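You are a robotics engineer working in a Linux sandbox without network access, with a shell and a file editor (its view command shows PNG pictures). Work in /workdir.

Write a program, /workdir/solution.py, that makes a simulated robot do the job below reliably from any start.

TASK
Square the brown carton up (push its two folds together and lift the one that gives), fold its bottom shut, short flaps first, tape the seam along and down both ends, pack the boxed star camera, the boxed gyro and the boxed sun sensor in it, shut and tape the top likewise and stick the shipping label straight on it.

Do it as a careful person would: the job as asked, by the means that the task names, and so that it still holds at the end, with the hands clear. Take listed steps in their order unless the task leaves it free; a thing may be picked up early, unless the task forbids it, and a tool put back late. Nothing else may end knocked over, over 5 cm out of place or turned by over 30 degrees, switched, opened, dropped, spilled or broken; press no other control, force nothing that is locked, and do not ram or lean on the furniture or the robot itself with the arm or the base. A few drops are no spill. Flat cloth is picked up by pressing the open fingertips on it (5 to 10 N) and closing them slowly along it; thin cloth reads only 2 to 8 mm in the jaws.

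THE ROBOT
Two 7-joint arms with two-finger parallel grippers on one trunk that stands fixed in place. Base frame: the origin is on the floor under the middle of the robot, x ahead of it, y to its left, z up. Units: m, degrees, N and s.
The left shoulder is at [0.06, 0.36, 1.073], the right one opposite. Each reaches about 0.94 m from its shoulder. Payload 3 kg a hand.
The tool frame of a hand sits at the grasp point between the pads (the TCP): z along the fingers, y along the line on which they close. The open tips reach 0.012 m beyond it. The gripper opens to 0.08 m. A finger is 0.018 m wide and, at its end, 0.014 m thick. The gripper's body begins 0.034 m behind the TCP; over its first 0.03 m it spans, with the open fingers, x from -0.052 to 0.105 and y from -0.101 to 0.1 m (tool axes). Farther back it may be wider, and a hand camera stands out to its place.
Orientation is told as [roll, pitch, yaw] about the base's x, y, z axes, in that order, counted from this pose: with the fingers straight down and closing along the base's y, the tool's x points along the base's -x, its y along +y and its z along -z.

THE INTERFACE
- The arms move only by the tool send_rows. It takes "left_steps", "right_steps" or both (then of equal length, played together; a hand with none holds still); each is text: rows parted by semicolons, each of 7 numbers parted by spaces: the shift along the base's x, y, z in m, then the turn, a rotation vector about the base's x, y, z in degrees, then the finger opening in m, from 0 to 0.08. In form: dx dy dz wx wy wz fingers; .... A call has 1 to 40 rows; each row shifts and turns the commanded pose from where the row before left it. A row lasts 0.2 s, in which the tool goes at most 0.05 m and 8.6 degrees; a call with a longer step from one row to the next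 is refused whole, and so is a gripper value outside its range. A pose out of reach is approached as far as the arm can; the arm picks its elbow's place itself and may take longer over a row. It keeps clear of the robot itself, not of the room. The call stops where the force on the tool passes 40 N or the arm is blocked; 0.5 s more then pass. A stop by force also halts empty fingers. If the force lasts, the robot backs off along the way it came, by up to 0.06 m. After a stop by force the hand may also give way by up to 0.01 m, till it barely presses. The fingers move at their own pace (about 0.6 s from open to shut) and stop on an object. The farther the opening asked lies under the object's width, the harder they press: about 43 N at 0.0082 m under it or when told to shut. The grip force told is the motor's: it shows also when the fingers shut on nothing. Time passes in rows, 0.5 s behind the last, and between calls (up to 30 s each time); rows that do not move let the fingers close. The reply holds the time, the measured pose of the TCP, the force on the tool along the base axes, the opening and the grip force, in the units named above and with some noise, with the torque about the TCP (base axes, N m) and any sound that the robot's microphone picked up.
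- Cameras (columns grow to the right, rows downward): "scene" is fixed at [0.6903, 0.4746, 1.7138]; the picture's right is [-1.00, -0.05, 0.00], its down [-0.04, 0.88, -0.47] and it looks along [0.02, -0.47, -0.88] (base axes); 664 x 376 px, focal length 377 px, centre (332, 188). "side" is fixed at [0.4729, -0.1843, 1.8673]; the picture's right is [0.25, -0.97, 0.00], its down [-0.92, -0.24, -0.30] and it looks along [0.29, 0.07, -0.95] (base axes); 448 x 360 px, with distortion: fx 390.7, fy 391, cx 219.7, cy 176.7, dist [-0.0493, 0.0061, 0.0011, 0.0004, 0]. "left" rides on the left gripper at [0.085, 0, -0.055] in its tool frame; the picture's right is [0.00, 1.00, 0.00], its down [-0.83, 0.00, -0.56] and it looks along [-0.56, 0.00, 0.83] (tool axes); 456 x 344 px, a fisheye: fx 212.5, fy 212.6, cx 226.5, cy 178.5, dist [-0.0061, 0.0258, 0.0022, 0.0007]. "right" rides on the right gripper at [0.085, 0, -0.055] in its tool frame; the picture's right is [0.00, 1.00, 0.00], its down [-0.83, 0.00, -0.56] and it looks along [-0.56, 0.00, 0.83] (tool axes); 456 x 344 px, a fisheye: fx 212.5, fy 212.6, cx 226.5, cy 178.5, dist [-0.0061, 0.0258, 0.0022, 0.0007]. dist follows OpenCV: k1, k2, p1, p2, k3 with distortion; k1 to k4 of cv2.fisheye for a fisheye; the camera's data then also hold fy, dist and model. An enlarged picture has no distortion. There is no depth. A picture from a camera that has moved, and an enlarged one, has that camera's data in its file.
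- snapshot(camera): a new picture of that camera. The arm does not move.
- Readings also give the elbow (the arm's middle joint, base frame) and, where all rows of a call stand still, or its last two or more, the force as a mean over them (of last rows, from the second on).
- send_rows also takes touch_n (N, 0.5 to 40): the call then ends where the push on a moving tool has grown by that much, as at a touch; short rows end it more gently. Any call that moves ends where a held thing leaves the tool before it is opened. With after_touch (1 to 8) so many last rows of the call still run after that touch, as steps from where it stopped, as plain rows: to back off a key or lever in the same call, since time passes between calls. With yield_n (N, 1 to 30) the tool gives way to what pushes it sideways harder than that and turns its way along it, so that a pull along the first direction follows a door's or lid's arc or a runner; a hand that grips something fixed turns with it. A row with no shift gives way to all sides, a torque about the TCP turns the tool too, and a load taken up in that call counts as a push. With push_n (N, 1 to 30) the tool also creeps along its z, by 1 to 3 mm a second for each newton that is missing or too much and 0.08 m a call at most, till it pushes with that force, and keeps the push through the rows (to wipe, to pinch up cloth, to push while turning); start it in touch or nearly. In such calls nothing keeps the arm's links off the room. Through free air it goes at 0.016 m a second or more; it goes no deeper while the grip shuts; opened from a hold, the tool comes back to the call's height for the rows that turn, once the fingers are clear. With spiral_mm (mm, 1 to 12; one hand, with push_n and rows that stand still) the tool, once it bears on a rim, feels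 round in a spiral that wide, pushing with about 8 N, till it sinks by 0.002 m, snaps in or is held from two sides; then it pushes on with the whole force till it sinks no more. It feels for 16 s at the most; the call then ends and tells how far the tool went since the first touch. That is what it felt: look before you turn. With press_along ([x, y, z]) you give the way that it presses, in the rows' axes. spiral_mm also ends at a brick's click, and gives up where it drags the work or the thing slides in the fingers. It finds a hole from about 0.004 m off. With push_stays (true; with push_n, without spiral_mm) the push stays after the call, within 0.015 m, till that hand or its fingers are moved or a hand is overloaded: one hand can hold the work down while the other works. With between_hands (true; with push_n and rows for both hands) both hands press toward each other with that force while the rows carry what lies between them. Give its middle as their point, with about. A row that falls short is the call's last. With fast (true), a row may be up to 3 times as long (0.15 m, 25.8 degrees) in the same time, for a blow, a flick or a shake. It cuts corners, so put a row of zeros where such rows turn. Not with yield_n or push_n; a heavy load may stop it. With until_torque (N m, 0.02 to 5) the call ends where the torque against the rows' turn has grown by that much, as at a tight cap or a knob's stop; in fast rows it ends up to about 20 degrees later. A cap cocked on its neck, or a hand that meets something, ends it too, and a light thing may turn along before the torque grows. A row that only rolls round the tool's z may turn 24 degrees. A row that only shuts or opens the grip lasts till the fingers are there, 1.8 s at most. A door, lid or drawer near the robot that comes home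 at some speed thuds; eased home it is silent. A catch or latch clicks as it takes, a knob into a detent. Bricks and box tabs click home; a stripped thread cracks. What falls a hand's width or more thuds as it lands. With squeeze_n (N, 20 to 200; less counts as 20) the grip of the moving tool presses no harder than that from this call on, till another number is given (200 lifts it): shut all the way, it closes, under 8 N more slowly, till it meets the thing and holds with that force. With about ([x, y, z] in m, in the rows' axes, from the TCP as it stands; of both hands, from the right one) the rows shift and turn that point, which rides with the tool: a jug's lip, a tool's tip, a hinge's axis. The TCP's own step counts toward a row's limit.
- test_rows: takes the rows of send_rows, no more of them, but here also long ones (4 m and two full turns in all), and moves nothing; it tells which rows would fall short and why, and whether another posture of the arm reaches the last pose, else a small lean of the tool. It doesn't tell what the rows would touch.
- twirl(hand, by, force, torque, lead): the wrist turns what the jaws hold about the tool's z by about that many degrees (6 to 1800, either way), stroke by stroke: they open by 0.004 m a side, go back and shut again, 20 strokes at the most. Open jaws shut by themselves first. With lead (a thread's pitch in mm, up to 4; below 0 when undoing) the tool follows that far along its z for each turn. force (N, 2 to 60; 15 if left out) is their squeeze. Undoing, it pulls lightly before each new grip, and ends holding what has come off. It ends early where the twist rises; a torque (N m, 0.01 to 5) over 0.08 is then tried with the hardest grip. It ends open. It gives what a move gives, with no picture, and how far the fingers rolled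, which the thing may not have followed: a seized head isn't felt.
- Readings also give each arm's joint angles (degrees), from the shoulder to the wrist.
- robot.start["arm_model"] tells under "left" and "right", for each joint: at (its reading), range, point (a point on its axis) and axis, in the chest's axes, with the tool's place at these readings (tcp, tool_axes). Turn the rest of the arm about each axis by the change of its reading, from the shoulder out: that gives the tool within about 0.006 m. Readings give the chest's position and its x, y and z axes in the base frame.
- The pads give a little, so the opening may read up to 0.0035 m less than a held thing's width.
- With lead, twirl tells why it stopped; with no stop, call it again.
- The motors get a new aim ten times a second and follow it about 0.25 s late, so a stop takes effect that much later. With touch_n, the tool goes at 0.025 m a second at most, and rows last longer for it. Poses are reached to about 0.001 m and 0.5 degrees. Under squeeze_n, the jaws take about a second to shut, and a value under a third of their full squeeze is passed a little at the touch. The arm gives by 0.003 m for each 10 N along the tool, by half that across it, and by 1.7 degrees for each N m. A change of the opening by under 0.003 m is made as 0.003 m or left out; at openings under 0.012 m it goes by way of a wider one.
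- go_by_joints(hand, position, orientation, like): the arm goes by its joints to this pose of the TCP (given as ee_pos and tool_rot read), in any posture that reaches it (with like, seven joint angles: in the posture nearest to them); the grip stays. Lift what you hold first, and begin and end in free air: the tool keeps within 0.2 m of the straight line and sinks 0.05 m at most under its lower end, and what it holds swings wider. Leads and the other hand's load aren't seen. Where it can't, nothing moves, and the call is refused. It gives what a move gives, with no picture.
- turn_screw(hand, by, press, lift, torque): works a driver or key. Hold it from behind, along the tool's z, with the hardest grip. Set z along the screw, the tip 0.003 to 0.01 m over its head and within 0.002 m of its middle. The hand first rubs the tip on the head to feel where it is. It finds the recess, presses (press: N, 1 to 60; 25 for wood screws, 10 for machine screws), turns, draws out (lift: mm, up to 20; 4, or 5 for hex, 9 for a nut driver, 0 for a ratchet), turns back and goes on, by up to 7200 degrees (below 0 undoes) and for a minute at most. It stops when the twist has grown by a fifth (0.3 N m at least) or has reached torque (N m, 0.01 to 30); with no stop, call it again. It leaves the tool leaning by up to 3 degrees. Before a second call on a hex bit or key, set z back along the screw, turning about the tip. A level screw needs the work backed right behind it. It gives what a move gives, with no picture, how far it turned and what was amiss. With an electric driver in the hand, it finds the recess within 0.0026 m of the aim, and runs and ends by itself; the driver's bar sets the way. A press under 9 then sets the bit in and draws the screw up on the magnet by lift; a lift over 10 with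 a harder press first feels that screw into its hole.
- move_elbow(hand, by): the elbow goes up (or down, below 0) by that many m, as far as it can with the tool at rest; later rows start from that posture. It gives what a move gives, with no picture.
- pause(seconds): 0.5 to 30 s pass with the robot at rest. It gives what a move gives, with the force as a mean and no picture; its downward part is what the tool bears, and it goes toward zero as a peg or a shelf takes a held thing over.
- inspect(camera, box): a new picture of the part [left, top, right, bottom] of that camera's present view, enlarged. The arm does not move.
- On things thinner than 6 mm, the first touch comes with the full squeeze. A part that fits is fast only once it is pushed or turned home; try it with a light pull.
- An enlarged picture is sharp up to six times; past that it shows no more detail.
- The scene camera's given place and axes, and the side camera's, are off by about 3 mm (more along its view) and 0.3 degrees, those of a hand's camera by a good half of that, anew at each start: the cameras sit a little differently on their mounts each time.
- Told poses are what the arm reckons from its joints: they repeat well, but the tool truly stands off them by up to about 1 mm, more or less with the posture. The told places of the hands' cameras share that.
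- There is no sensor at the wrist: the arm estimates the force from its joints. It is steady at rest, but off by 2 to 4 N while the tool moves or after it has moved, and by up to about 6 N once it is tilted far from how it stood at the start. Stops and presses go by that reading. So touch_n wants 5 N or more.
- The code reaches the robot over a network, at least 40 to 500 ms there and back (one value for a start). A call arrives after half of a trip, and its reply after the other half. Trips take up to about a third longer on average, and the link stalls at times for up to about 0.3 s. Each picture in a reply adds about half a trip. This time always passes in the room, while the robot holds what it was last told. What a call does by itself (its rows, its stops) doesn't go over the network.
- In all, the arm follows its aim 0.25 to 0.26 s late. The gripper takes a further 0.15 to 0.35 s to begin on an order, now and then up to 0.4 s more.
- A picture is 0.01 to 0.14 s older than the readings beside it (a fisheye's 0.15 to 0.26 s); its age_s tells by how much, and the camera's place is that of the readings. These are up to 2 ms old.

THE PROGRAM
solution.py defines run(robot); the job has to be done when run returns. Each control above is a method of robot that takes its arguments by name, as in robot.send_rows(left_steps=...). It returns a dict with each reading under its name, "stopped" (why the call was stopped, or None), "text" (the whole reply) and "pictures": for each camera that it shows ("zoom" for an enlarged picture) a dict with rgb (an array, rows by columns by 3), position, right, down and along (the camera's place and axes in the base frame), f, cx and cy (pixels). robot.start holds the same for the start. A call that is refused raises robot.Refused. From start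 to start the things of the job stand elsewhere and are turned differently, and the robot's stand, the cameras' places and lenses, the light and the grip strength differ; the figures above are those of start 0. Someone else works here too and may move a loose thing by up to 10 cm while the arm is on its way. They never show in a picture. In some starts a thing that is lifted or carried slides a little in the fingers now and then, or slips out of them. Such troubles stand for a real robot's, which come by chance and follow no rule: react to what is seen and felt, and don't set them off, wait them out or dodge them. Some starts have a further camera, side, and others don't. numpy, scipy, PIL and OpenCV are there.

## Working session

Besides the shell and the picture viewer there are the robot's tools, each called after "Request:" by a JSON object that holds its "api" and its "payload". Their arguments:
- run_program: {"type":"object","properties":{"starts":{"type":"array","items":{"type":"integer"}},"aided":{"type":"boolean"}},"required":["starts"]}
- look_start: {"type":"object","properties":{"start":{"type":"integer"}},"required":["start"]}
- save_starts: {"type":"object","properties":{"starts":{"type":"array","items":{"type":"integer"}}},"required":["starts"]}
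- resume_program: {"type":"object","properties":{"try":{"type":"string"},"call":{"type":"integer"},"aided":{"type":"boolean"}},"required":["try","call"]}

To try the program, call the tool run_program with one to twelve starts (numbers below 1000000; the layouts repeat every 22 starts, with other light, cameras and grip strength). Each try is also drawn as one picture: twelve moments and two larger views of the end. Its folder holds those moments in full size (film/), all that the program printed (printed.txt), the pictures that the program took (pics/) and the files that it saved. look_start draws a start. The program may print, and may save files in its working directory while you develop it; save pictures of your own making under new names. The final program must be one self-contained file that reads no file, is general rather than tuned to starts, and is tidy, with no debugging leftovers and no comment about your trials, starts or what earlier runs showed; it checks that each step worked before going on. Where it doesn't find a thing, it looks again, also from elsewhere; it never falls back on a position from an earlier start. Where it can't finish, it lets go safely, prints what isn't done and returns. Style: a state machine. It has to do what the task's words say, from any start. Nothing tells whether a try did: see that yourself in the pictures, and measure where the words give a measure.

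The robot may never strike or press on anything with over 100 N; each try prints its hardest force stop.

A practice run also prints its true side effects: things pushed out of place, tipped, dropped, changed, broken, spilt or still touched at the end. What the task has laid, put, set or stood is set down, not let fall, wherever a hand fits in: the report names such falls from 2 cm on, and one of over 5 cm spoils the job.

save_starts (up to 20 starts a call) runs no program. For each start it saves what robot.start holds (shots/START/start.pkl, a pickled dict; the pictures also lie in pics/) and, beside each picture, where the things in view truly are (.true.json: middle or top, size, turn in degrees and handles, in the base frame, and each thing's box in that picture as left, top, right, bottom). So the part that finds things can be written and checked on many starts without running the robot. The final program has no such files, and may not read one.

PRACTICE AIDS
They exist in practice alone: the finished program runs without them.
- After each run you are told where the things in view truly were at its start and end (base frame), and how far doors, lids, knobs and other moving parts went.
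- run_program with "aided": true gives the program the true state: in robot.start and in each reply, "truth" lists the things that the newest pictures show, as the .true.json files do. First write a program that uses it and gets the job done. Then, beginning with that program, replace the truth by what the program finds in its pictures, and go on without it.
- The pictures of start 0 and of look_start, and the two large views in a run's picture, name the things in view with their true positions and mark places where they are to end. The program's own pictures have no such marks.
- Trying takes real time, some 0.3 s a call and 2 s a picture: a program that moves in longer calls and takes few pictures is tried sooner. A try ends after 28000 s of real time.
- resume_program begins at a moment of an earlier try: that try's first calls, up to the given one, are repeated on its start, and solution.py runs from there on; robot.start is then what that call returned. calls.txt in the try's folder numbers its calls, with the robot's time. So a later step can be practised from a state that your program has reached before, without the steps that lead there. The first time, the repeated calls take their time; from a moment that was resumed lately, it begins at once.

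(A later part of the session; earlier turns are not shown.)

```bash
cd /workdir && cat src/3_things.py
```

```text
# ---------------------------------------------------------------- the things on the table

Box = namedtuple("Box", "colour size")
BOXES = {"gyro": Box("blue", vec(0.075, 0.052, 0.04)), "sun sensor": Box("yellow", vec(0.07, 0.045, 0.032)),
         "star camera": Box("green", vec(0.095, 0.052, 0.042))}
HALF_LENGTH, HALF_WIDTH, CARD, FLAP = 0.11, 0.075, 0.0035, 0.075
HALF_TUBE = 0.1265
RIM = {"bottom": TABLE + 0.1735, "top": TABLE + 0.0995}
FEEDER_TOP, LABEL_HEIGHT = TABLE + 0.075, RIM["top"] + 0.006
LABEL_THIRD, LABEL_HALF_WIDTH = 0.038, 0.038
GUN_HUB = vec(0.036, 0.0085, 0)
FLAT, ON_SIDE, ON_END = range(3)
UPSIDE_DOWN, ON_ROLL, ON_ROLLER = range(1, 4)
GUN_STANCES = [(np.eye(3), 0.028), (rot_x(180), 0.028), (rot_x(-90) @ rot_z(-20.9), 0.049), (rot_x(90) @ rot_z(6.4), 0.045)]
LOOSE_THINGS = ("tape gun", "label feeder", *BOXES)
CIRCLE = np.array([vec(cos(a), sin(a), 0) for a in range(0, 360, 15)])


def placed(x, height=TABLE):
    """Origin and axes of a thing whose parameters begin with x, y and turn."""
    return vec(x[0], x[1], height), rot_z(x[2])


def box_size(name, x):
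    """Length, width and height of the box as it lies. x: middle, turn, stance, and the height that it stands at."""
    return BOXES[name].size[[[0, 1, 2], [0, 2, 1], [1, 2, 0]][int(x[3])]]


def box_blocks(name, x):
    size = box_size(name, x)
    return [block(*placed(x, x[4]), size * (-0.5, -0.5, 0), size * (0.5, 0.5, 1))]


def box_shape(name, x):
    return [(BOXES[name].colour, corners(box_blocks(name, x)[0]))]


def gun_frame(x):
    """Origin and axes of the gun, which has its nose toward x and its side plate at z = 0. x: middle, turn, stance."""
    stance, height = GUN_STANCES[int(x[3])]
    middle, M = placed(x, TABLE + height)
    return middle - M @ stance @ UP * 0.028, M @ stance


def gun_blocks(x):
    return [block(*gun_frame(x), *span) for span in (
        ((-0.153, -0.028, 0.013), (-0.026, -0.006, 0.045)), ((-0.002, -0.046, 0), (0.074, 0.063, 0.056)),
        ((-0.018, -0.03, 0), (0.09, 0.047, 0.056)), ((-0.04, -0.063, 0), (0.154, -0.005, 0.056)))]


def gun_blade(x):
    return [block(*gun_frame(x), (0.11, -0.063, 0), (0.154, -0.025, 0.056))]


def prism(frame, outline, *heights):
    return frame[0] + np.vstack([outline + UP * z for z in heights]) @ frame[1].T


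def gun_shape(x):
    frame = gun_frame(x)
    return [("red", corners(gun_blocks(x)[0])), (None, prism(frame, GUN_HUB + CIRCLE * 0.054, 0.005, 0.053)),
            ("red", prism(frame, GUN_HUB + CIRCLE * 0.037, 0.056))]


def fallen_gun_shape(x):
    frame, (handle, (_, roll), hub) = gun_frame(x), gun_shape(x)
    plate = np.array([(-0.038, 0.026, 0), (0.065, 0.024, 0), (0.148, -0.048, 0), (0.14, -0.054, 0), (-0.038, -0.028, 0)])
    tape = np.array([(0.083, 0.035, 0), (0.131, -0.055, 0)])
    return Solid([handle, hub, ("card", roll), ("red", prism(frame, GUN_HUB + CIRCLE * 0.037, 0.004)),
                  (None, prism(frame, plate, -0.002)), ("card", prism(frame, tape, 0.005, 0.053)),
                  ("card", prism(frame, vec(0.141, -0.049, 0) + CIRCLE[::3] * 0.012, 0.005, 0.053))])


def label_corners(origin, M):
    """The flat label, with its barcode end toward -x of these axes."""
    half = vec(1.5 * LABEL_THIRD, LABEL_HALF_WIDTH, 0)
    return corners(block(origin, M, -half, half))


def feeder_blocks(x):
    return [block(*placed(x), (-0.03, -0.06, 0), (0.085, 0.06, 0.074)),
            block(*placed(x), (-0.057, -0.038, 0.07), (0, 0.038, 0.075))]


def feeder_shape(x):
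    label = placed(x, FEEDER_TOP)
    return [("dark", corners(feeder_blocks(x)[0])), (None, label_corners(*label)),
            ("red", corners(block(*label, (-0.0115, -0.0335, 0), (0.0045, 0.0335, 0))))]


def leaflet_plane(x):
    origin, M = placed(x, TABLE + 0.133)
    return origin, M @ rot_y(36)


def leaflet_blocks(x):
    return [block(*leaflet_plane(x), (-0.005, -0.21, -0.165), (0.01, 0.21, 0.165))]


def leaflet_shape(x):
    return [("card", corners(block(*leaflet_plane(x), (0, low, -0.148), (0, high, -0.078))))
            for low, high in ((0.06, 0.145), (-0.153, -0.052))]


def tube_ring(x):
    """The four folds of the carton lying on a long wall (middle x[:2]), opened from flat by the angle x[3]."""
    origin, M = placed(x)
    half = M[:, 1] * (HALF_LENGTH + CARD * sin(x[3]))
    rise = 2 * HALF_WIDTH * (UP * sin(x[3]) - M[:, 1] * cos(x[3])) + UP * 2 * CARD
    return np.array([origin - half, origin + half, origin + half + rise, origin - half + rise])


def tube_shape(x):
    ring, along = tube_ring(x), rot_z(x[2])[:, 0] * HALF_TUBE
    return [("card", np.vstack([ring[[i - 1, i]] + along, ring[[i - 1, i]] - along])) for i in range(4)]


def tube_blocks(x):
    origin, M = placed(x)
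    ring = (tube_ring(x) - origin) @ M
    return [block(origin, M, ring.min(0) - (HALF_TUBE, 0, 0), ring.max(0) + (HALF_TUBE, 0, 0))]


def on_end_blocks(x):
    """The carton standing on a short wall (walls' middle x[:2]), its open end toward -x of its axes."""
    return [block(*placed(x), (-HALF_TUBE, -HALF_WIDTH - CARD, 0), (0.058, HALF_WIDTH + CARD, 2 * (HALF_LENGTH + CARD)))]


def on_end_shape(x):
    return [("card", corners(on_end_blocks(x)[0]))]


def standing_shape(end, x):
    """The carton with this end up. x: middle, turn, shear, and how far the short and the long flaps lean in.

    The seam runs along y of its axes; of each pair of flaps, the one on the positive side comes first.
    """
    rim, M = placed(x, RIM[end])
    seam, across = M[:, 1], rot_z(x[2] + x[3])[:, 0]
    ring = np.array([i * (HALF_LENGTH + CARD) * seam + j * (HALF_WIDTH + CARD) * across for i in (-1, 1) for j in (-1, 1)])
    parts = [np.vstack([ring + rim + UP * CARD, ring + placed(x)[0]])]
    for lean, side in zip(x[4:6], (1, -1)):
        edge = rim + side * (HALF_LENGTH + CARD / 2) * seam + np.outer((-1, 1), across * HALF_WIDTH)
        parts.append(np.vstack([edge, edge + FLAP * (UP * cos(lean) - side * seam * sin(lean))]))
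    for lean, side in zip(x[6:8], (1, -1)):
        edge = rim + UP * CARD + side * (HALF_WIDTH + CARD / 2) * across + np.outer((-1, 1), seam * HALF_LENGTH)
        parts.append(np.vstack([edge, edge + FLAP * (UP * cos(lean) - side * M[:, 0] * sin(lean))]))
    return [("card", points) for points in parts]


def standing_blocks(end, x):
    origin, M = placed(x)
    parts = [(points - origin) @ M for _, points in standing_shape(end, x)]
    return [block(origin, M, points.min(0), points.max(0)) for points in parts]


def label_on(x):
    """Where the label lies on the shut carton. Its place and turn on the top follow the carton's own parameters."""
    middle, M = placed(x)
    return vec(*(middle + M[:, :2] @ x[8:10])[:2], x[2] - 90 + x[10])


def labelled_shape(x):
    return standing_shape("top", x) + [("paper", label_corners(*placed(label_on(x), LABEL_HEIGHT)))]


Model = namedtuple("Model", "shape blocks steps stiffness", defaults=[1])
MODELS = {"tape gun": Model(gun_shape, gun_blocks, (0.01, 0.01, 6, 0)),
          "label feeder": Model(feeder_shape, feeder_blocks, (0.008, 0.008, 8)),
          "leaflet": Model(leaflet_shape, leaflet_blocks, (0.01, 0.02, 5)),
          **{name: Model(partial(box_shape, name), partial(box_blocks, name), (0.01, 0.01, 15, 0, 0)) for name in BOXES},
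          "flat": Model(tube_shape, tube_blocks, (0.015, 0.015, 6, 0)),
          "lying": Model(tube_shape, tube_blocks, (0.01, 0.01, 4, 8)),
          "on end": Model(on_end_shape, on_end_blocks, (0.01, 0.01, 4)),
          **{end: Model(partial(standing_shape, end), partial(standing_blocks, end), (0.008, 0.008, 4, 2, 12, 12, 12, 12),
                        vec(1, 1, 1, 1, 35, 35, 35, 35)) for end in RIM},
          "labelled": Model(labelled_shape, partial(standing_blocks, "top"), (0.008, 0.008, 4, 2, 0, 0, 0, 0, 0.01, 0.01, 6))}


def spots_in(pictures, hidden, colour, height, *areas):
    return distinct([spot for p in pictures for spot in p.spots(colour, height, *areas, hidden=hidden)[:3]])


def first_guesses(name, pictures, hidden):
    """For each place where the thing's colour shows, some parameters to start a fit from."""
    spots = partial(spots_in, pictures, hidden)
    if name in BOXES:
        colour, size = BOXES[name]
        return [[(*spot, turn, FLAT, TABLE) for turn in (0, 45, 90, 135)] for spot in spots(colour, size[2] * 0.8, 6e-4)]
    if name == "tape gun":
        return [[(*(spot - rot_z(turn)[:2] @ GUN_HUB), turn, FLAT) for turn in range(-180, 180, 30)]
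                for spot in spots("red", 0.05, 2.5e-3)]
    if name == "label feeder":
        return [[(*spot, turn) for turn in range(-180, 180, 45)] for spot in spots("red", FEEDER_TOP - TABLE, 3e-4, 2e-3)]
    if name == "leaflet":
        return [[(*(spot + (0.067, side)), 0)] for spot in spots("card", 0.04, 2e-3, 0.012) for side in (0.1, -0.1)]
    return [[(*(spot + 0.075 * rot_z(turn)[:2, 1]), turn, 2) for turn in (0, -30, 30)] for spot in spots("card", 0.01, 0.03)]


def find(name, pictures, hidden=(), decoys=(), near=None):
    """Parameters of the thing, or of the carton in this form, from a fit near a place or anywhere; None if unseen."""
    groups = first_guesses(name, pictures, hidden) if near is None else [near]
    shape, _, steps, stiffness = MODELS[name]
    fits = [fit(pictures, shape, guesses, steps, hidden, decoys, stiffness) for guesses in groups]
    if name == "leaflet":
        return best_fit([f for f in fits if f.x[0] > 0.9 and abs(f.x[2]) < 40], 0.5, 0.2)
    if name == "flat" and near is not None:
        return best_fit(fits, 0.9, 0.3)
    return best_fit(fits, 0.7 if name in LOOSE_THINGS else 0.85 if name == "labelled" else 0.9)


def find_fallen(name, pictures, hidden, decoys, near=None):
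    """Parameters of a box or of the gun, whichever way up it lies, near a place or anywhere; None if unseen."""
    if name in BOXES:
        shape, groups = MODELS[name].shape, [[(*guess[:3], stance, TABLE) for guess in group]
                                             for group in first_guesses(name, pictures, hidden) for stance in range(3)]
    else:
        rolls = spots_in(pictures, [*hidden, *decoys], "card", 0.05, 1e-3, 0.03)
        reds = spots_in(pictures, hidden, "red", 0.03, 3e-4)
        turns = [(roll, heading(roll - red)) for roll in rolls for red in reds if 0.05 < np.linalg.norm(roll - red) < 0.25]
        shape, groups = fallen_gun_shape, [[(*(roll - rot_z(turn)[:2, 0] * 0.05), turn + change, stance) for change in (-25, 0, 25)]
                                           for roll, turn in turns[:6] for stance in range(4)]
    groups = [guesses for guesses in groups if near is None or np.linalg.norm(guesses[0][:2] - near[:2]) < 0.15]
    return best_fit([fit(pictures, shape, guesses, MODELS[name].steps, hidden, decoys) for guesses in groups], 0.55, 0.3)


def lies_at(name, x, picture):
    """Whether the picture from the hand that grips a thing shows it in this place."""
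    if name in BOXES:
        seen = fit([picture], MODELS[name].shape, [x], MODELS[name].steps)
        return seen.match > 0.7 and np.linalg.norm(seen.x[:2] - x[:2]) < 0.012
    origin, M = placed(x)
    handle, beyond_it = picture.sample(picture.maps["red"], origin + np.array(
        [[M @ (along, across, 0.045) for across in np.linspace(-0.022, -0.012, 9)] for along in (-0.055, 0)])).mean(1)
    return handle > 0.5 > beyond_it


def distinct(spots, apart=0.04):
    kept = []
    for spot in spots:
        if all(np.linalg.norm(spot - other) > apart for other in kept):
            kept.append(spot)
    return kept


def best_fit(fits, match, seen=0.4):
    """Parameters of the best of the fits that lie on the table and explain the pictures well enough, or None."""
    good = [f for f in fits if f.x[0] > TABLE_FRONT and f.match > match and f.seen > seen]
    return max(good, key=lambda f: f.match * f.seen).x if good else None


def table_reach(picture, side, hidden):
    """How far the table reaches to this side: up to the first long, straight step into the dark."""
    grid = table_grid(0.54, 0.86, 0.36, 0.84, 0.004) * (1, side, 1)
    shade = np.log(picture.sample(picture.rgb, grid).sum(2) + 10)
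    shade = np.ma.masked_where(hits(picture.eye, grid, picture.hidden + hidden), shade)
    steps = shade[4:] - shade[:-4]
    edge = (np.ma.median(steps, axis=1).filled(0) < -0.18) & (steps.count(axis=1) > 12)
    return abs(grid[2 + np.argmax(edge), 0, 1])


def taped_shares(pictures, top, M):
    """How much of the far end, the seam and the near end looks warmer than the card beside it, as tape does."""
    across, seam = M[:, 0], M[:, 1]
    ends = [(top + seam * side * (HALF_LENGTH + CARD) - np.outer(np.linspace(0.01, 0.04, 12), UP), seam * side)
            for side in (-1, 1)]
    shares = []
    for line, normal in (ends[0], (top + np.outer(np.linspace(-0.1, 0.1, 40), seam), UP), ends[1]):
        taped = np.zeros(len(line), bool)
        facing = [unit(p.eye - line[0]) @ normal for p in pictures]
        for p, how_much in zip(pictures, facing):
            if how_much > 0.7 * max(facing):
                beside, one_half, other_half = (p.sample(p.maps["warmth"], line + across * offsets[:, None, None]).mean(0)
                                                for offsets in (np.r_[-0.056:-0.04:0.003, 0.041:0.057:0.003],
                                                                np.r_[-0.012:0:0.002], np.r_[0.002:0.014:0.002]))
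                taped |= np.minimum(one_half, other_half) > beside + 0.03
        shares.append(taped.mean())
    return shares
```

```bash
cd /workdir && sed -n 1,470p src/6_job.py
```

```text
# ---------------------------------------------------------------- the job

Grasp = namedtuple("Grasp", "name hand place pose")

SURVEY_PLACES = [{"left": vec(0.67, 0.27, 1.1), "right": vec(0.67, -0.22, 1.1)},
                 {"left": vec(0.62, 0.45, 1.15), "right": vec(0.62, -0.45, 1.15)},
                 {"left": vec(0.72, 0.15, 1.12), "right": vec(0.72, -0.15, 1.12)}]
WATCH_EYES = [{"left": vec(-0.12, 0.3, 0.44), "right": vec(-0.12, -0.3, 0.44)},
              {"left": vec(0.04, 0.34, 0.42), "right": vec(0.04, -0.34, 0.42)}]
CLOSE_EYES = [vec(-0.12, 0.2, 0.25), vec(-0.1, -0.06, 0.28)]
TAPE_EYES = {"left": vec(-0.25, 0.2, 0.16), "right": vec(0.16, -0.24, 0.12)}


def moved(a, b, period=360):
    return np.linalg.norm(a[:2] - b[:2]) > 0.012 or abs(wrap(a[2] - b[2], period)) > 8


def is_small(slip, shift, turn):
    return np.hypot(*slip[:2]) < shift and abs(slip[2]) < turn


class Job:
    """Each state is a method that returns the name of the next one. After a trouble, recover leads back to the work."""

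    ATTEMPTS = defaultdict(lambda: 8, set_right=16)
    RESUMED_AT = {"square_up": "check_squared", "tip_over": "check_tipped", "lay_label": "check_laid"}

    def __init__(self, robot):
        self.body = Body(robot)
        self.state, self.interrupted, self.visits = "survey", None, Counter()
        self.to_do = ["squaring", "bottom", *PACKING, "top", "label"]
        self.places, self.edges, self.fallen = {}, {}, set()
        self.form, self.carton = "flat", None
        self.work_y = self.tape_y = self.upend_y = self.gun_home = self.gun_rest = self.grasp = self.handle = None

    def run(self):
        while self.state != "done":
            self.step()

    def step(self):
        stage = self.state, self.form, len(self.to_do)
        self.visits[stage] += 1
        state = self.state if self.visits[stage] <= self.ATTEMPTS[self.state] else "finish"
        try:
            self.state = getattr(self, state)()
        except (Trouble, self.body.robot.Refused) as trouble:
            print(f"{state}: {trouble}")
            self.visits[stage] += 2 * isinstance(trouble, Knock)
            if state not in ("recover", "set_right"):
                self.interrupted = self.RESUMED_AT.get(state, state)
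            self.state = "recover"

    # ------------------------------------------------------------ looking

    def blocks(self, *names):
        return [b for name in names if name in self.places for b in MODELS[name].blocks(self.places[name])]

    def carton_blocks(self):
        return [] if self.carton is None else MODELS[self.form].blocks(self.carton)

    def obstacles(self, *but):
        return self.blocks(*(name for name in self.places if name not in but)) + self.carton_blocks()

    def travel(self, goals, like=None):
        self.body.travel(goals, self.obstacles(), like)

    def look_from(self, goals, carton=None):
        obstacles = self.blocks(*self.places) + (carton or self.carton_blocks())
        self.body.travel({hand: self.body.arms[hand].drawn_in(goal) for hand, goal in goals.items()}, obstacles)
        for hand in goals:
            self.body.keep_posture(hand)
        return self.body.look(*goals)

    def in_front(self, name):
        """What may hide a thing. The flat carton is too low to hide a loose one."""
        others = ("tape gun", "label feeder") if name in LOOSE_THINGS else LOOSE_THINGS
        hiding = self.blocks(*(other for other in others if other != name))
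        return hiding + (self.carton_blocks() if self.form != "flat" or name == "leaflet" else [])

    def decoys(self, name):
        """What has the same colour as a fallen thing."""
        return self.blocks("leaflet") + self.carton_blocks() if name in self.fallen and name not in BOXES else []

    def search(self, *names):
        """Look over the whole table for these things, from further places while one is missing."""
        missing = list(names)
        for places in SURVEY_PLACES:
            pictures = self.look_from({hand: Pose(place, FINGERS_DOWN, OPEN) for hand, place in places.items()})
            for name in list(missing):
                x = (find_fallen if name in self.fallen else find)(name, pictures, self.in_front(name), self.decoys(name))
                if x is not None and name == "flat":
                    self.carton = x
                elif x is not None:
                    self.places[name] = x
                if x is not None:
                    missing.remove(name)
            if set(missing) <= {"leaflet"}:
                return pictures
        self.fallen.update(set(missing) & {"tape gun", *BOXES})
        raise Trouble("cannot find the " + " and the ".join(missing).replace("flat", "carton"))

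    def still_there(self, name, pictures):
        """Fit a loose thing anew in close pictures; tell whether it was where it had been."""
        before = self.places[name]
        x = find(name, pictures, self.in_front(name), near=[before])
        if x is None:
            self.search(name)
            return False
        self.places[name] = x
        return not moved(before, x, 180 if name in BOXES else 360)

    def fit_carton(self, pictures, form, x, wide=False):
        guesses = [x] + ([np.r_[x[:4], 20, 20, x[6:]], np.r_[x[:6], 10, 10]] if form in RIM else [])
        if wide:
            changes = [(*shift, 0) for shift in itertools.product((-0.06, 0, 0.06), repeat=2)]
            guesses = [x + np.r_[change, np.zeros(len(x) - 3)] for change in changes + [(0, 0, a) for a in (-60, -30, 30, 60)]]
        return find(form, pictures, self.blocks("tape gun", "label feeder"), self.blocks("leaflet"), guesses)

    def see_carton(self, *options):
        """Look at the carton and note how it stands: as it was last seen, or as one of these (form, parameters)."""
        options = [(form, np.array(x, float)) for form, x in options] or [(self.form, self.carton)]
        foot = placed(options[0][1])[0]
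        for eyes in WATCH_EYES:
            goals = {hand: looking(foot + eye, foot + UP * 0.1) for hand, eye in eyes.items()}
            pictures = self.look_from(goals, MODELS[options[0][0]].blocks(options[0][1]))
            for wide, (form, x) in itertools.product((False, True), options):
                found = self.fit_carton(pictures, form, x, wide)
                if found is not None:
                    self.form, self.carton = form, found
                    return pictures
        raise Trouble("the carton does not stand as it should")

    def rim(self, above=0.0):
        return placed(self.carton, RIM[self.form] + above)

    # ------------------------------------------------------------ picking up and setting down

    def take(self, name, hand, way, pose, width):
        """Come down on a thing by this way, grip it and lift it a little. It is then held as if gripped at the pose."""
        body = self.body
        body.move(solo(hand, way[0]))
        if body.move(solo(hand, *way[1:]), speed=0.06, spin=20, touch=10):
            raise Trouble(f"the fingers have met something on their way to the {name}")
        body.set_grip(hand, 0.0)
        picture, = body.look(hand)
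        if abs(body.pose(hand).grip - width) > 0.005 or not lies_at(name, self.places[name], picture):
            raise Trouble(f"the fingers missed the {name}")
        blocks = self.blocks(name)
        body.load[hand] = (skin(blocks, 0.03) - pose.p) @ pose.R
        self.grasp = Grasp(name, hand, self.places.pop(name), pose)
        body.move(solo(hand, shifted(body.aim[hand], UP * 0.025)), speed=0.08)
        return picture

    def set_down(self, pose, opening, above=0.03):
        """Lower the thing in the hand until it stands, which should be at this pose of the hand, and let go."""
        body, hand = self.body, self.grasp.hand
        body.move(solo(hand, shifted(pose, UP * above)), speed=0.1)
        body.move(solo(hand, shifted(pose, UP * -0.008)), touch=6)
        if body.pose(hand).p[2] > pose.p[2] + above - 0.005:
            raise Trouble(f"the {self.grasp.name} has met something")
        body.let_go(hand, opening)
        self.grasp = None

    def put_on_table(self, x, pose):
        name, hand = self.grasp[:2]
        self.travel({hand: shifted(pose, UP * 0.045)})
        slip = self.gun_slip() if name == "tape gun" else None
        self.set_down(pose if slip is None else making_up_for(pose, slip), pose.grip, 0.04)
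        self.places[name] = x
        self.body.move(solo(hand, shifted(self.body.aim[hand], UP * 0.09)), speed=0.15)

    def reach_for_gun(self):
        for _ in range(3):
            above = shifted(gun_grip(self.places["tape gun"], 0.05), vec(0.02, 0, 0.16))
            self.travel({"right": self.body.arms["right"].drawn_in(above, 0.006)})
            if self.still_there("tape gun", self.body.look("right")):
                return
        raise Trouble("the tape gun keeps moving")

    def take_gun(self):
        if not self.still_there("tape gun", self.body.look("right")):
            raise Trouble("the tape gun has been moved")
        x = self.places["tape gun"]
        pose = gun_grip(x, 0.05)
        self.gun_home = self.gun_places()[0]
        picture = self.take("tape gun", "right", [shifted(pose, UP * 0.045), pose], pose, 0.022)
        self.handle = Outline(picture, pose, "red", gun_blocks(x)[0])

    def gun_slip(self):
        """How the gun has sunk and turned between the pads; None if far. A short slide along the handle does not show."""
        slip = self.handle.slip(*self.body.look("right"))
        if slip is None or abs(slip[0]) > 0.015:
            return None
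        slip[0] = 0
        return np.zeros(3) if is_small(slip, 0.004, 2.5) else slip

    def way_cost(self, hand, way, obstacles):
        """How tight and how far away these poses are; infinite where the hand has no room or reach."""
        overreach = max(map(self.body.arms[hand].overreach, way))
        if overreach > 0.006:
            return np.inf
        points = hand_points(way)
        room = min(clearance(points, obstacles), points[:, 2].min() - TABLE + 0.004)
        return 400 * max(0, 0.015 - room) + 80 * max(0, overreach + 0.02) if room > 0.005 else np.inf

    def way_strain(self, hand, way, obstacles):
        """How awkward the arm's posture is in the last of these poses; infinite where it has none."""
        arm = self.body.arms[hand]
        q = arm.posture(way[-1])
        if q is None or arm.follow(q, [shifted(way[-1], UP * 0.09)]) is None or arm.link_clearance(q, obstacles) < 0:
            return np.inf
        return arm.strain(q)

    def best_way(self, options, obstacles):
        """Of these (choice, hand, poses, unease), the choice with the most room and the easiest posture, if any."""
        costs = [unease + self.way_cost(hand, way, obstacles) for _, hand, way, unease in options]
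        best, least = None, np.inf
        for i in np.argsort(costs)[:30]:
            choice, hand, way, _ = options[i]
            if costs[i] < least and (cost := costs[i] + self.way_strain(hand, way, obstacles)) < least:
                best, least = choice, cost
        return best

    def best_grip(self, name, grips, obstacles):
        x = self.places[name]
        return self.best_way([(grip, grip.hand, grip.way(name, x), grip.unease(name, x)) for grip in grips], obstacles)

    def take_box(self, name, grips):
        """Pick a box up by the best of these grips, and return that grip; None if none will do."""
        for _ in range(3):
            grip = self.best_grip(name, grips, self.obstacles(name))
            if grip is None:
                return None
            self.travel({OTHER[grip.hand]: self.parked(OTHER[grip.hand])})
            self.travel({grip.hand: shifted(grip.way(name, self.places[name])[-1], UP * 0.09)})
            if self.still_there(name, self.body.look(grip.hand)):
                x = self.places[name]
                self.take(name, grip.hand, grip.way(name, x), grip.pose(name, x), grip.width(name, x))
                return grip
        raise Trouble(f"the {name} keeps moving")

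    def parked(self, hand):
        """The hand's present pose if that is high up on its own side, else one that is."""
        aim = self.body.aim[hand]
        if aim.p[2] > 1.04 and SIDE[hand] * aim.p[1] > 0.36:
            return aim
        return Pose(vec(0.55, SIDE[hand] * 0.42, 1.1), FINGERS_DOWN, OPEN)

    def move_box_aside(self, name, needed):
        """Set a box down where it is clear of the needed room and easy to pick up; draw it nearer if it cannot be gripped."""
        grip = self.take_box(name, moving_grips(name, self.places[name]))
        if grip is None:
            return self.draw_box(name)
        self.put_box_down(grip, self.grasp.place[3], needed)

    def put_box_down(self, grip, stance, needed):
        name, here = self.grasp.name, self.body.aim[grip.hand].p
        obstacles, options = self.obstacles(), []
        for x, y in itertools.product(np.arange(0.58, 0.79, 0.04), np.arange(min(self.edges[grip.hand] - 0.045, 0.59), 0.2, -0.035)):
            spot = vec(x, y * SIDE[grip.hand], 0, stance, TABLE)
            footprint = turning_room(spot)[:2 * len(CIRCLE)]
            room = min(clearance(footprint, obstacles) - 0.02, np.linalg.norm(needed - placed(spot)[0] - UP * 0.02, axis=1).min() - 0.07)
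            options.append((min(room, 0.02) - 0.03 * np.linalg.norm(spot[:2] - here[:2]), spot))
        now = heading(self.body.aim[grip.hand].R[:, 0]) - grip.turn

        def easy(hold):
            way = hold.hand, hold.way(name, spot), obstacles
            return self.way_cost(*way) < leeway and self.way_strain(*way) < 3 + leeway

        for leeway, (_, spot) in itertools.product((1, 5), sorted(options, key=lambda option: -option[0])[:20]):
            for turn in sorted(range(0, 360, 45), key=lambda turn: abs(wrap(turn - now))):
                spot[2] = turn
                if easy(grip) and any(map(easy, packing_grips(name) if stance == FLAT else tumbling_grips(name, spot))):
                    return self.put_on_table(spot, grip.pose(name, spot))
        raise Trouble(f"there is no room for the {name}")

    # ------------------------------------------------------------ states: getting ready

    def survey(self):
        pictures = self.search(*LOOSE_THINGS, "flat", "leaflet")
        self.edges = {hand: table_reach(p, SIDE[hand], self.obstacles()) for hand, p in zip(HANDS, pictures)}
        return "make_room"

    def choose_spots(self):
        """Where to work on the carton and where to tape it, clear of the feeder and of the gun's own place."""
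        feeder = self.blocks("label feeder")
        self.work_y, self.upend_y = (
            max(np.arange(-0.06, 0.021, 0.01), key=lambda y: min(clearance(room + LEFT * y, feeder), 0.02) + 0.05 * y)
            for room in (squaring_room(0), upending_room(0)))
        home = self.gun_places()[0]
        gun = np.vstack([hand_points([gun_grip(home, 0.05)]), skin(gun_blocks(home), 0.03)])

        def room_at(y):
            x = vec(TAPE_X, y, TAPE_TURN, 0, 90, 90, 90, 90)
            carton, far_hand = standing_blocks("top", x), hand_points([taping_pose(*placed(x, RIM["top"]), -0.14, -0.05, 12)])
            return min(clearance(gun, carton), clearance(skin(feeder), carton) - 0.08, clearance(far_hand, self.blocks("leaflet")),
                       0.03) - 0.05 * abs(y + 0.03)

        self.tape_y = max(np.arange(-0.05, 0.031, 0.01), key=room_at)

    def work_room(self):
        room = [upending_room(self.upend_y), turning_room((TAPE_X, self.tape_y, 0)), turning_room(PACKING_PLACE)]
        if self.form == "flat":
            room += [squaring_room(self.work_y), sliding_room(self.carton, self.work_y)]
        return np.vstack(room)

    def needed_room(self):
        return np.vstack([self.work_room()] + [self.gun_room(x) for x in self.gun_places()])

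    def gun_places(self):
        """Where the gun belongs and where it lies."""
        return [x for x in (self.gun_home, self.places["tape gun"]) if x is not None]

    @staticmethod
    def gun_room(x):
        return np.vstack([skin(gun_blocks(x), 0.03), low_points(solo("right", gun_grip(x, 0.05)))])

    def gun_spot(self):
        """The nearest place for the gun that is out of the work's way, if possible without moving a box."""
        gun, arm = self.places["tape gun"], self.body.arms["right"]
        room = self.work_room()
        room = room[room[:, 1] < self.work_y - 0.1]
        if clearance(room, gun_blocks(gun)) > 0.008:
            return gun

        def cost(x):
            points = self.gun_room(x)
            return np.linalg.norm(x[:2] - gun[:2]) + sum(0.15 for name in BOXES if clearance(points, self.blocks(name)) < 0.012)

        spots = [vec(x, y, turn, FLAT) for x in np.arange(0.68, 0.81, 0.03) for y in np.arange(0.075 - self.edges["right"], gun[1], 0.02)
                 for turn in {0, gun[2]}]
        for x in sorted(spots, key=cost):
            if clearance(room, gun_blocks(x)) > 0.02 and arm.posture(shifted(gun_grip(x, 0.05), UP * 0.16)) is not None:
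                return x
        raise Trouble("there is no room to work")

    def better_moved_now(self, name):
        """Whether a box can be gripped now, but not for packing once the carton stands open."""
        later = self.blocks(*self.places.keys() - {name}) + standing_blocks("top", vec(*PACKING_PLACE, 0, 0, 0, -35, -35))
        return (self.best_grip(name, packing_grips(name), later) is None
                and self.best_grip(name, moving_grips(name, self.places[name]), self.obstacles(name)) is not None)

    def make_room(self):
        """Move one thing that is in the work's way: first the boxes, then the gun."""
        self.choose_spots()
        gun_spot = self.gun_rest = self.gun_spot()
        needed = np.vstack([self.needed_room(), self.gun_room(gun_spot)])
        work = np.vstack([self.work_room(), self.gun_room(gun_spot)])
        for name in BOXES:
            if clearance(work, self.blocks(name)) < 0.008 or self.better_moved_now(name):
                self.move_box_aside(name, needed)
                return "make_room"
        if gun_spot is self.places["tape gun"]:
            return "square_up"
        self.reach_for_gun()
        self.take_gun()
        self.put_on_table(gun_spot, gun_grip(gun_spot, 0.05))
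        return "make_room"

    # ------------------------------------------------------------ states: the carton

    def square_up(self):
        body, before = self.body, self.carton

        def from_now(stages):
            return [stage._replace(opening=max(stage.opening, before[3])) for stage in stages]

        sliding, opening = from_now(SLIDING), from_now(OPENING)
        self.travel(both_shifted(squaring_step(before, self.work_y, sliding[0]), up=0.14))
        x = self.fit_carton(body.look(*HANDS), self.form, before)
        if x is None or moved(before, x):
            return "survey" if self.form == "flat" else "check_squared"
        x = self.carton = (before + x) / 2
        steps = [squaring_step(x, self.work_y, stage) for stage in sliding]
        body.move([both_shifted(steps[0], up=0.012)], speed=0.15)
        body.move(steps[:2], speed=0.025)
        body.move(squaring_steps(x, self.work_y, sliding[1:5]), speed=0.1)
        body.move(steps[5:], speed=0.02, dwell=1)
        if self.form == "flat" and body.force("left")[1] - body.force("right")[1] < 12:
            raise Trouble("the hands do not feel the carton's folds")
        body.move(squaring_steps(x, self.work_y, opening), speed=0.06, dwell=5)
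        body.persist(squaring_steps(x, self.work_y, EASING), speed=0.08)
        body.move([both_shifted(body.aim, up=0.04, outward=0.025)])
        return "check_squared"

    def check_squared(self):
        self.see_carton(("lying", (WORK_X, self.work_y, 0, 78)), ("lying", (WORK_X, self.work_y, 0, 25)),
                        ("lying", self.carton))
        if self.carton[3] < 8:
            self.form, self.carton[3] = "flat", 2
            return "survey"
        if self.carton[3] < 60:
            return "square_up"
        self.tick_off("squaring")
        return "tip_over"

    def tip_over(self):
        body, tip = self.body, tipping(self.form, self.carton, self.work_y if self.form == "lying" else self.upend_y)
        beside = tipping_step(tip, 0, 0.018)
        self.travel(both_shifted(beside, up=0.1, outward=0.02))
        body.move([beside], speed=0.15)
        body.move([tipping_step(tip, 0, -0.007)], speed=0.03, dwell=1)
        if body.force("left")[1] - body.force("right")[1] < 10:
            raise Trouble("the hands do not feel the carton's walls")
        arc = [tipping_step(tip, share, -0.007, tip.height) for share in np.linspace(0, 1, 7)]
        body.persist(arc + [tipping_step(tip, 1, -0.007, lift=0.008)], speed=0.1, spin=30)
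        body.move([tipping_step(tip, 1, -0.007)], speed=0.02)
        body.move([tipping_step(tip, 1, 0.02)], speed=0.05)
        body.move([both_shifted(body.aim, up=0.1, outward=0.04)])
        return "check_tipped"

    def check_tipped(self):
        before = self.form
        self.see_carton({"lying": ("bottom", (WORK_X, self.work_y, 0, 0, 0, 0, 0, 0)),
                         "bottom": ("on end", (WORK_X + 0.01, self.upend_y, 0)),
                         "on end": ("top", (WORK_X + 0.01, self.upend_y, 90, 0, 0, 0, 0, 0))}[before], (before, self.carton))
        if self.form in (before, "on end"):
            return "tip_over"
        return "fold_short_flaps" if self.form == "bottom" else "spread_flaps"

    def fold_short_flaps(self):
        body, step = self.body, partial(short_flap_step, *self.rim())
        self.travel(both_shifted(step(0, 0.045, 30, 0.04), up=0.07))
        down = [step(angle, 0.045, 30) for angle in range(60, 91, 15)] + [
            step(*stage) for stage in ((105, 0.045, 25), (120, 0.045, 17), (135, 0.044, 10), (150, 0.042, 3), (166, 0.04, 0))]
        body.move([step(0, 0.045, 30, 0.02)] + [step(angle, 0.045, 30) for angle in range(0, 60, 15)], speed=0.08)
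        body.move(down, speed=0.06, dwell=20)
        body.move(down[::-1], speed=0.08)
        body.move([both_shifted(body.aim, up=0.1, outward=0.1)])
        self.carton[4:6] = 90
        self.see_carton()
        if min(self.carton[4:6]) < 60:
            raise Trouble("a short flap has sprung back")
        return "turn_for_taping"

    def drag(self, hand, short, to):
        """Pinch a flap and draw the carton to another place and turn."""
        body, x = self.body, self.carton
        angle, grip = (x[4], 0.04) if short else (np.clip(x[7], -15, 5), OPEN)
        way = [flap_pinch(placed(at, RIM[self.form])[0], at[2], short, angle, 0.0) for at in np.linspace(x[:3], to, 9)]
        self.travel({OTHER[hand]: self.parked(OTHER[hand])})
        self.travel({hand: shifted(way[0], way[0].R[:, 2] * -0.06, grip)})
        body.move(solo(hand, gripping(way[0], grip)), speed=0.1)
        body.set_grip(hand, 0.0)
        body.move(solo(hand, *way), speed=0.1)
        body.set_grip(hand, grip)
        body.move(solo(hand, shifted(way[-1], way[-1].R[:, 2] * -0.06, grip)))
        self.see_carton((self.form, (*to, *x[3:])))
        if np.linalg.norm(self.carton[:2] - to[:2]) > 0.015 or abs(self.carton[2] - to[2]) > 4:
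            raise Trouble("the carton has not followed the hand")

    def turn_for_taping(self):
        self.drag("right", False, vec(TAPE_X, self.tape_y, TAPE_TURN))
        return "fold_long_flaps"

    def fold_long_flaps(self):
        body, step = self.body, partial(long_flap_step, *self.rim())
        first = min(*self.carton[6:8], 0)
        tilt = 30 - 0.7 * first
        self.travel(both_shifted(step(first, 0.06, tilt, 0.03), up=0.07))
        body.move([step(first, 0.06, tilt, 0.015)], speed=0.12)
        inward = [step(first * 0.55, 0.06, 30 - 0.42 * first)] + [step(angle, 0.05, 30 + max(0, angle - 15) / 6) for angle in (0, 15, 30, 45)]
        down = [step(angle, 0.05, 40) for angle in (60, 75, 90, 97)]
        body.move(inward + down, speed=0.05, dwell=25)
        body.move(down[::-1] + [step(45, 0.05, 40), step(30, 0.05, 40)], speed=0.08)
        self.carton[6:8] = 52
        self.see_carton()
        if min(self.carton[6:8]) < 38:
```

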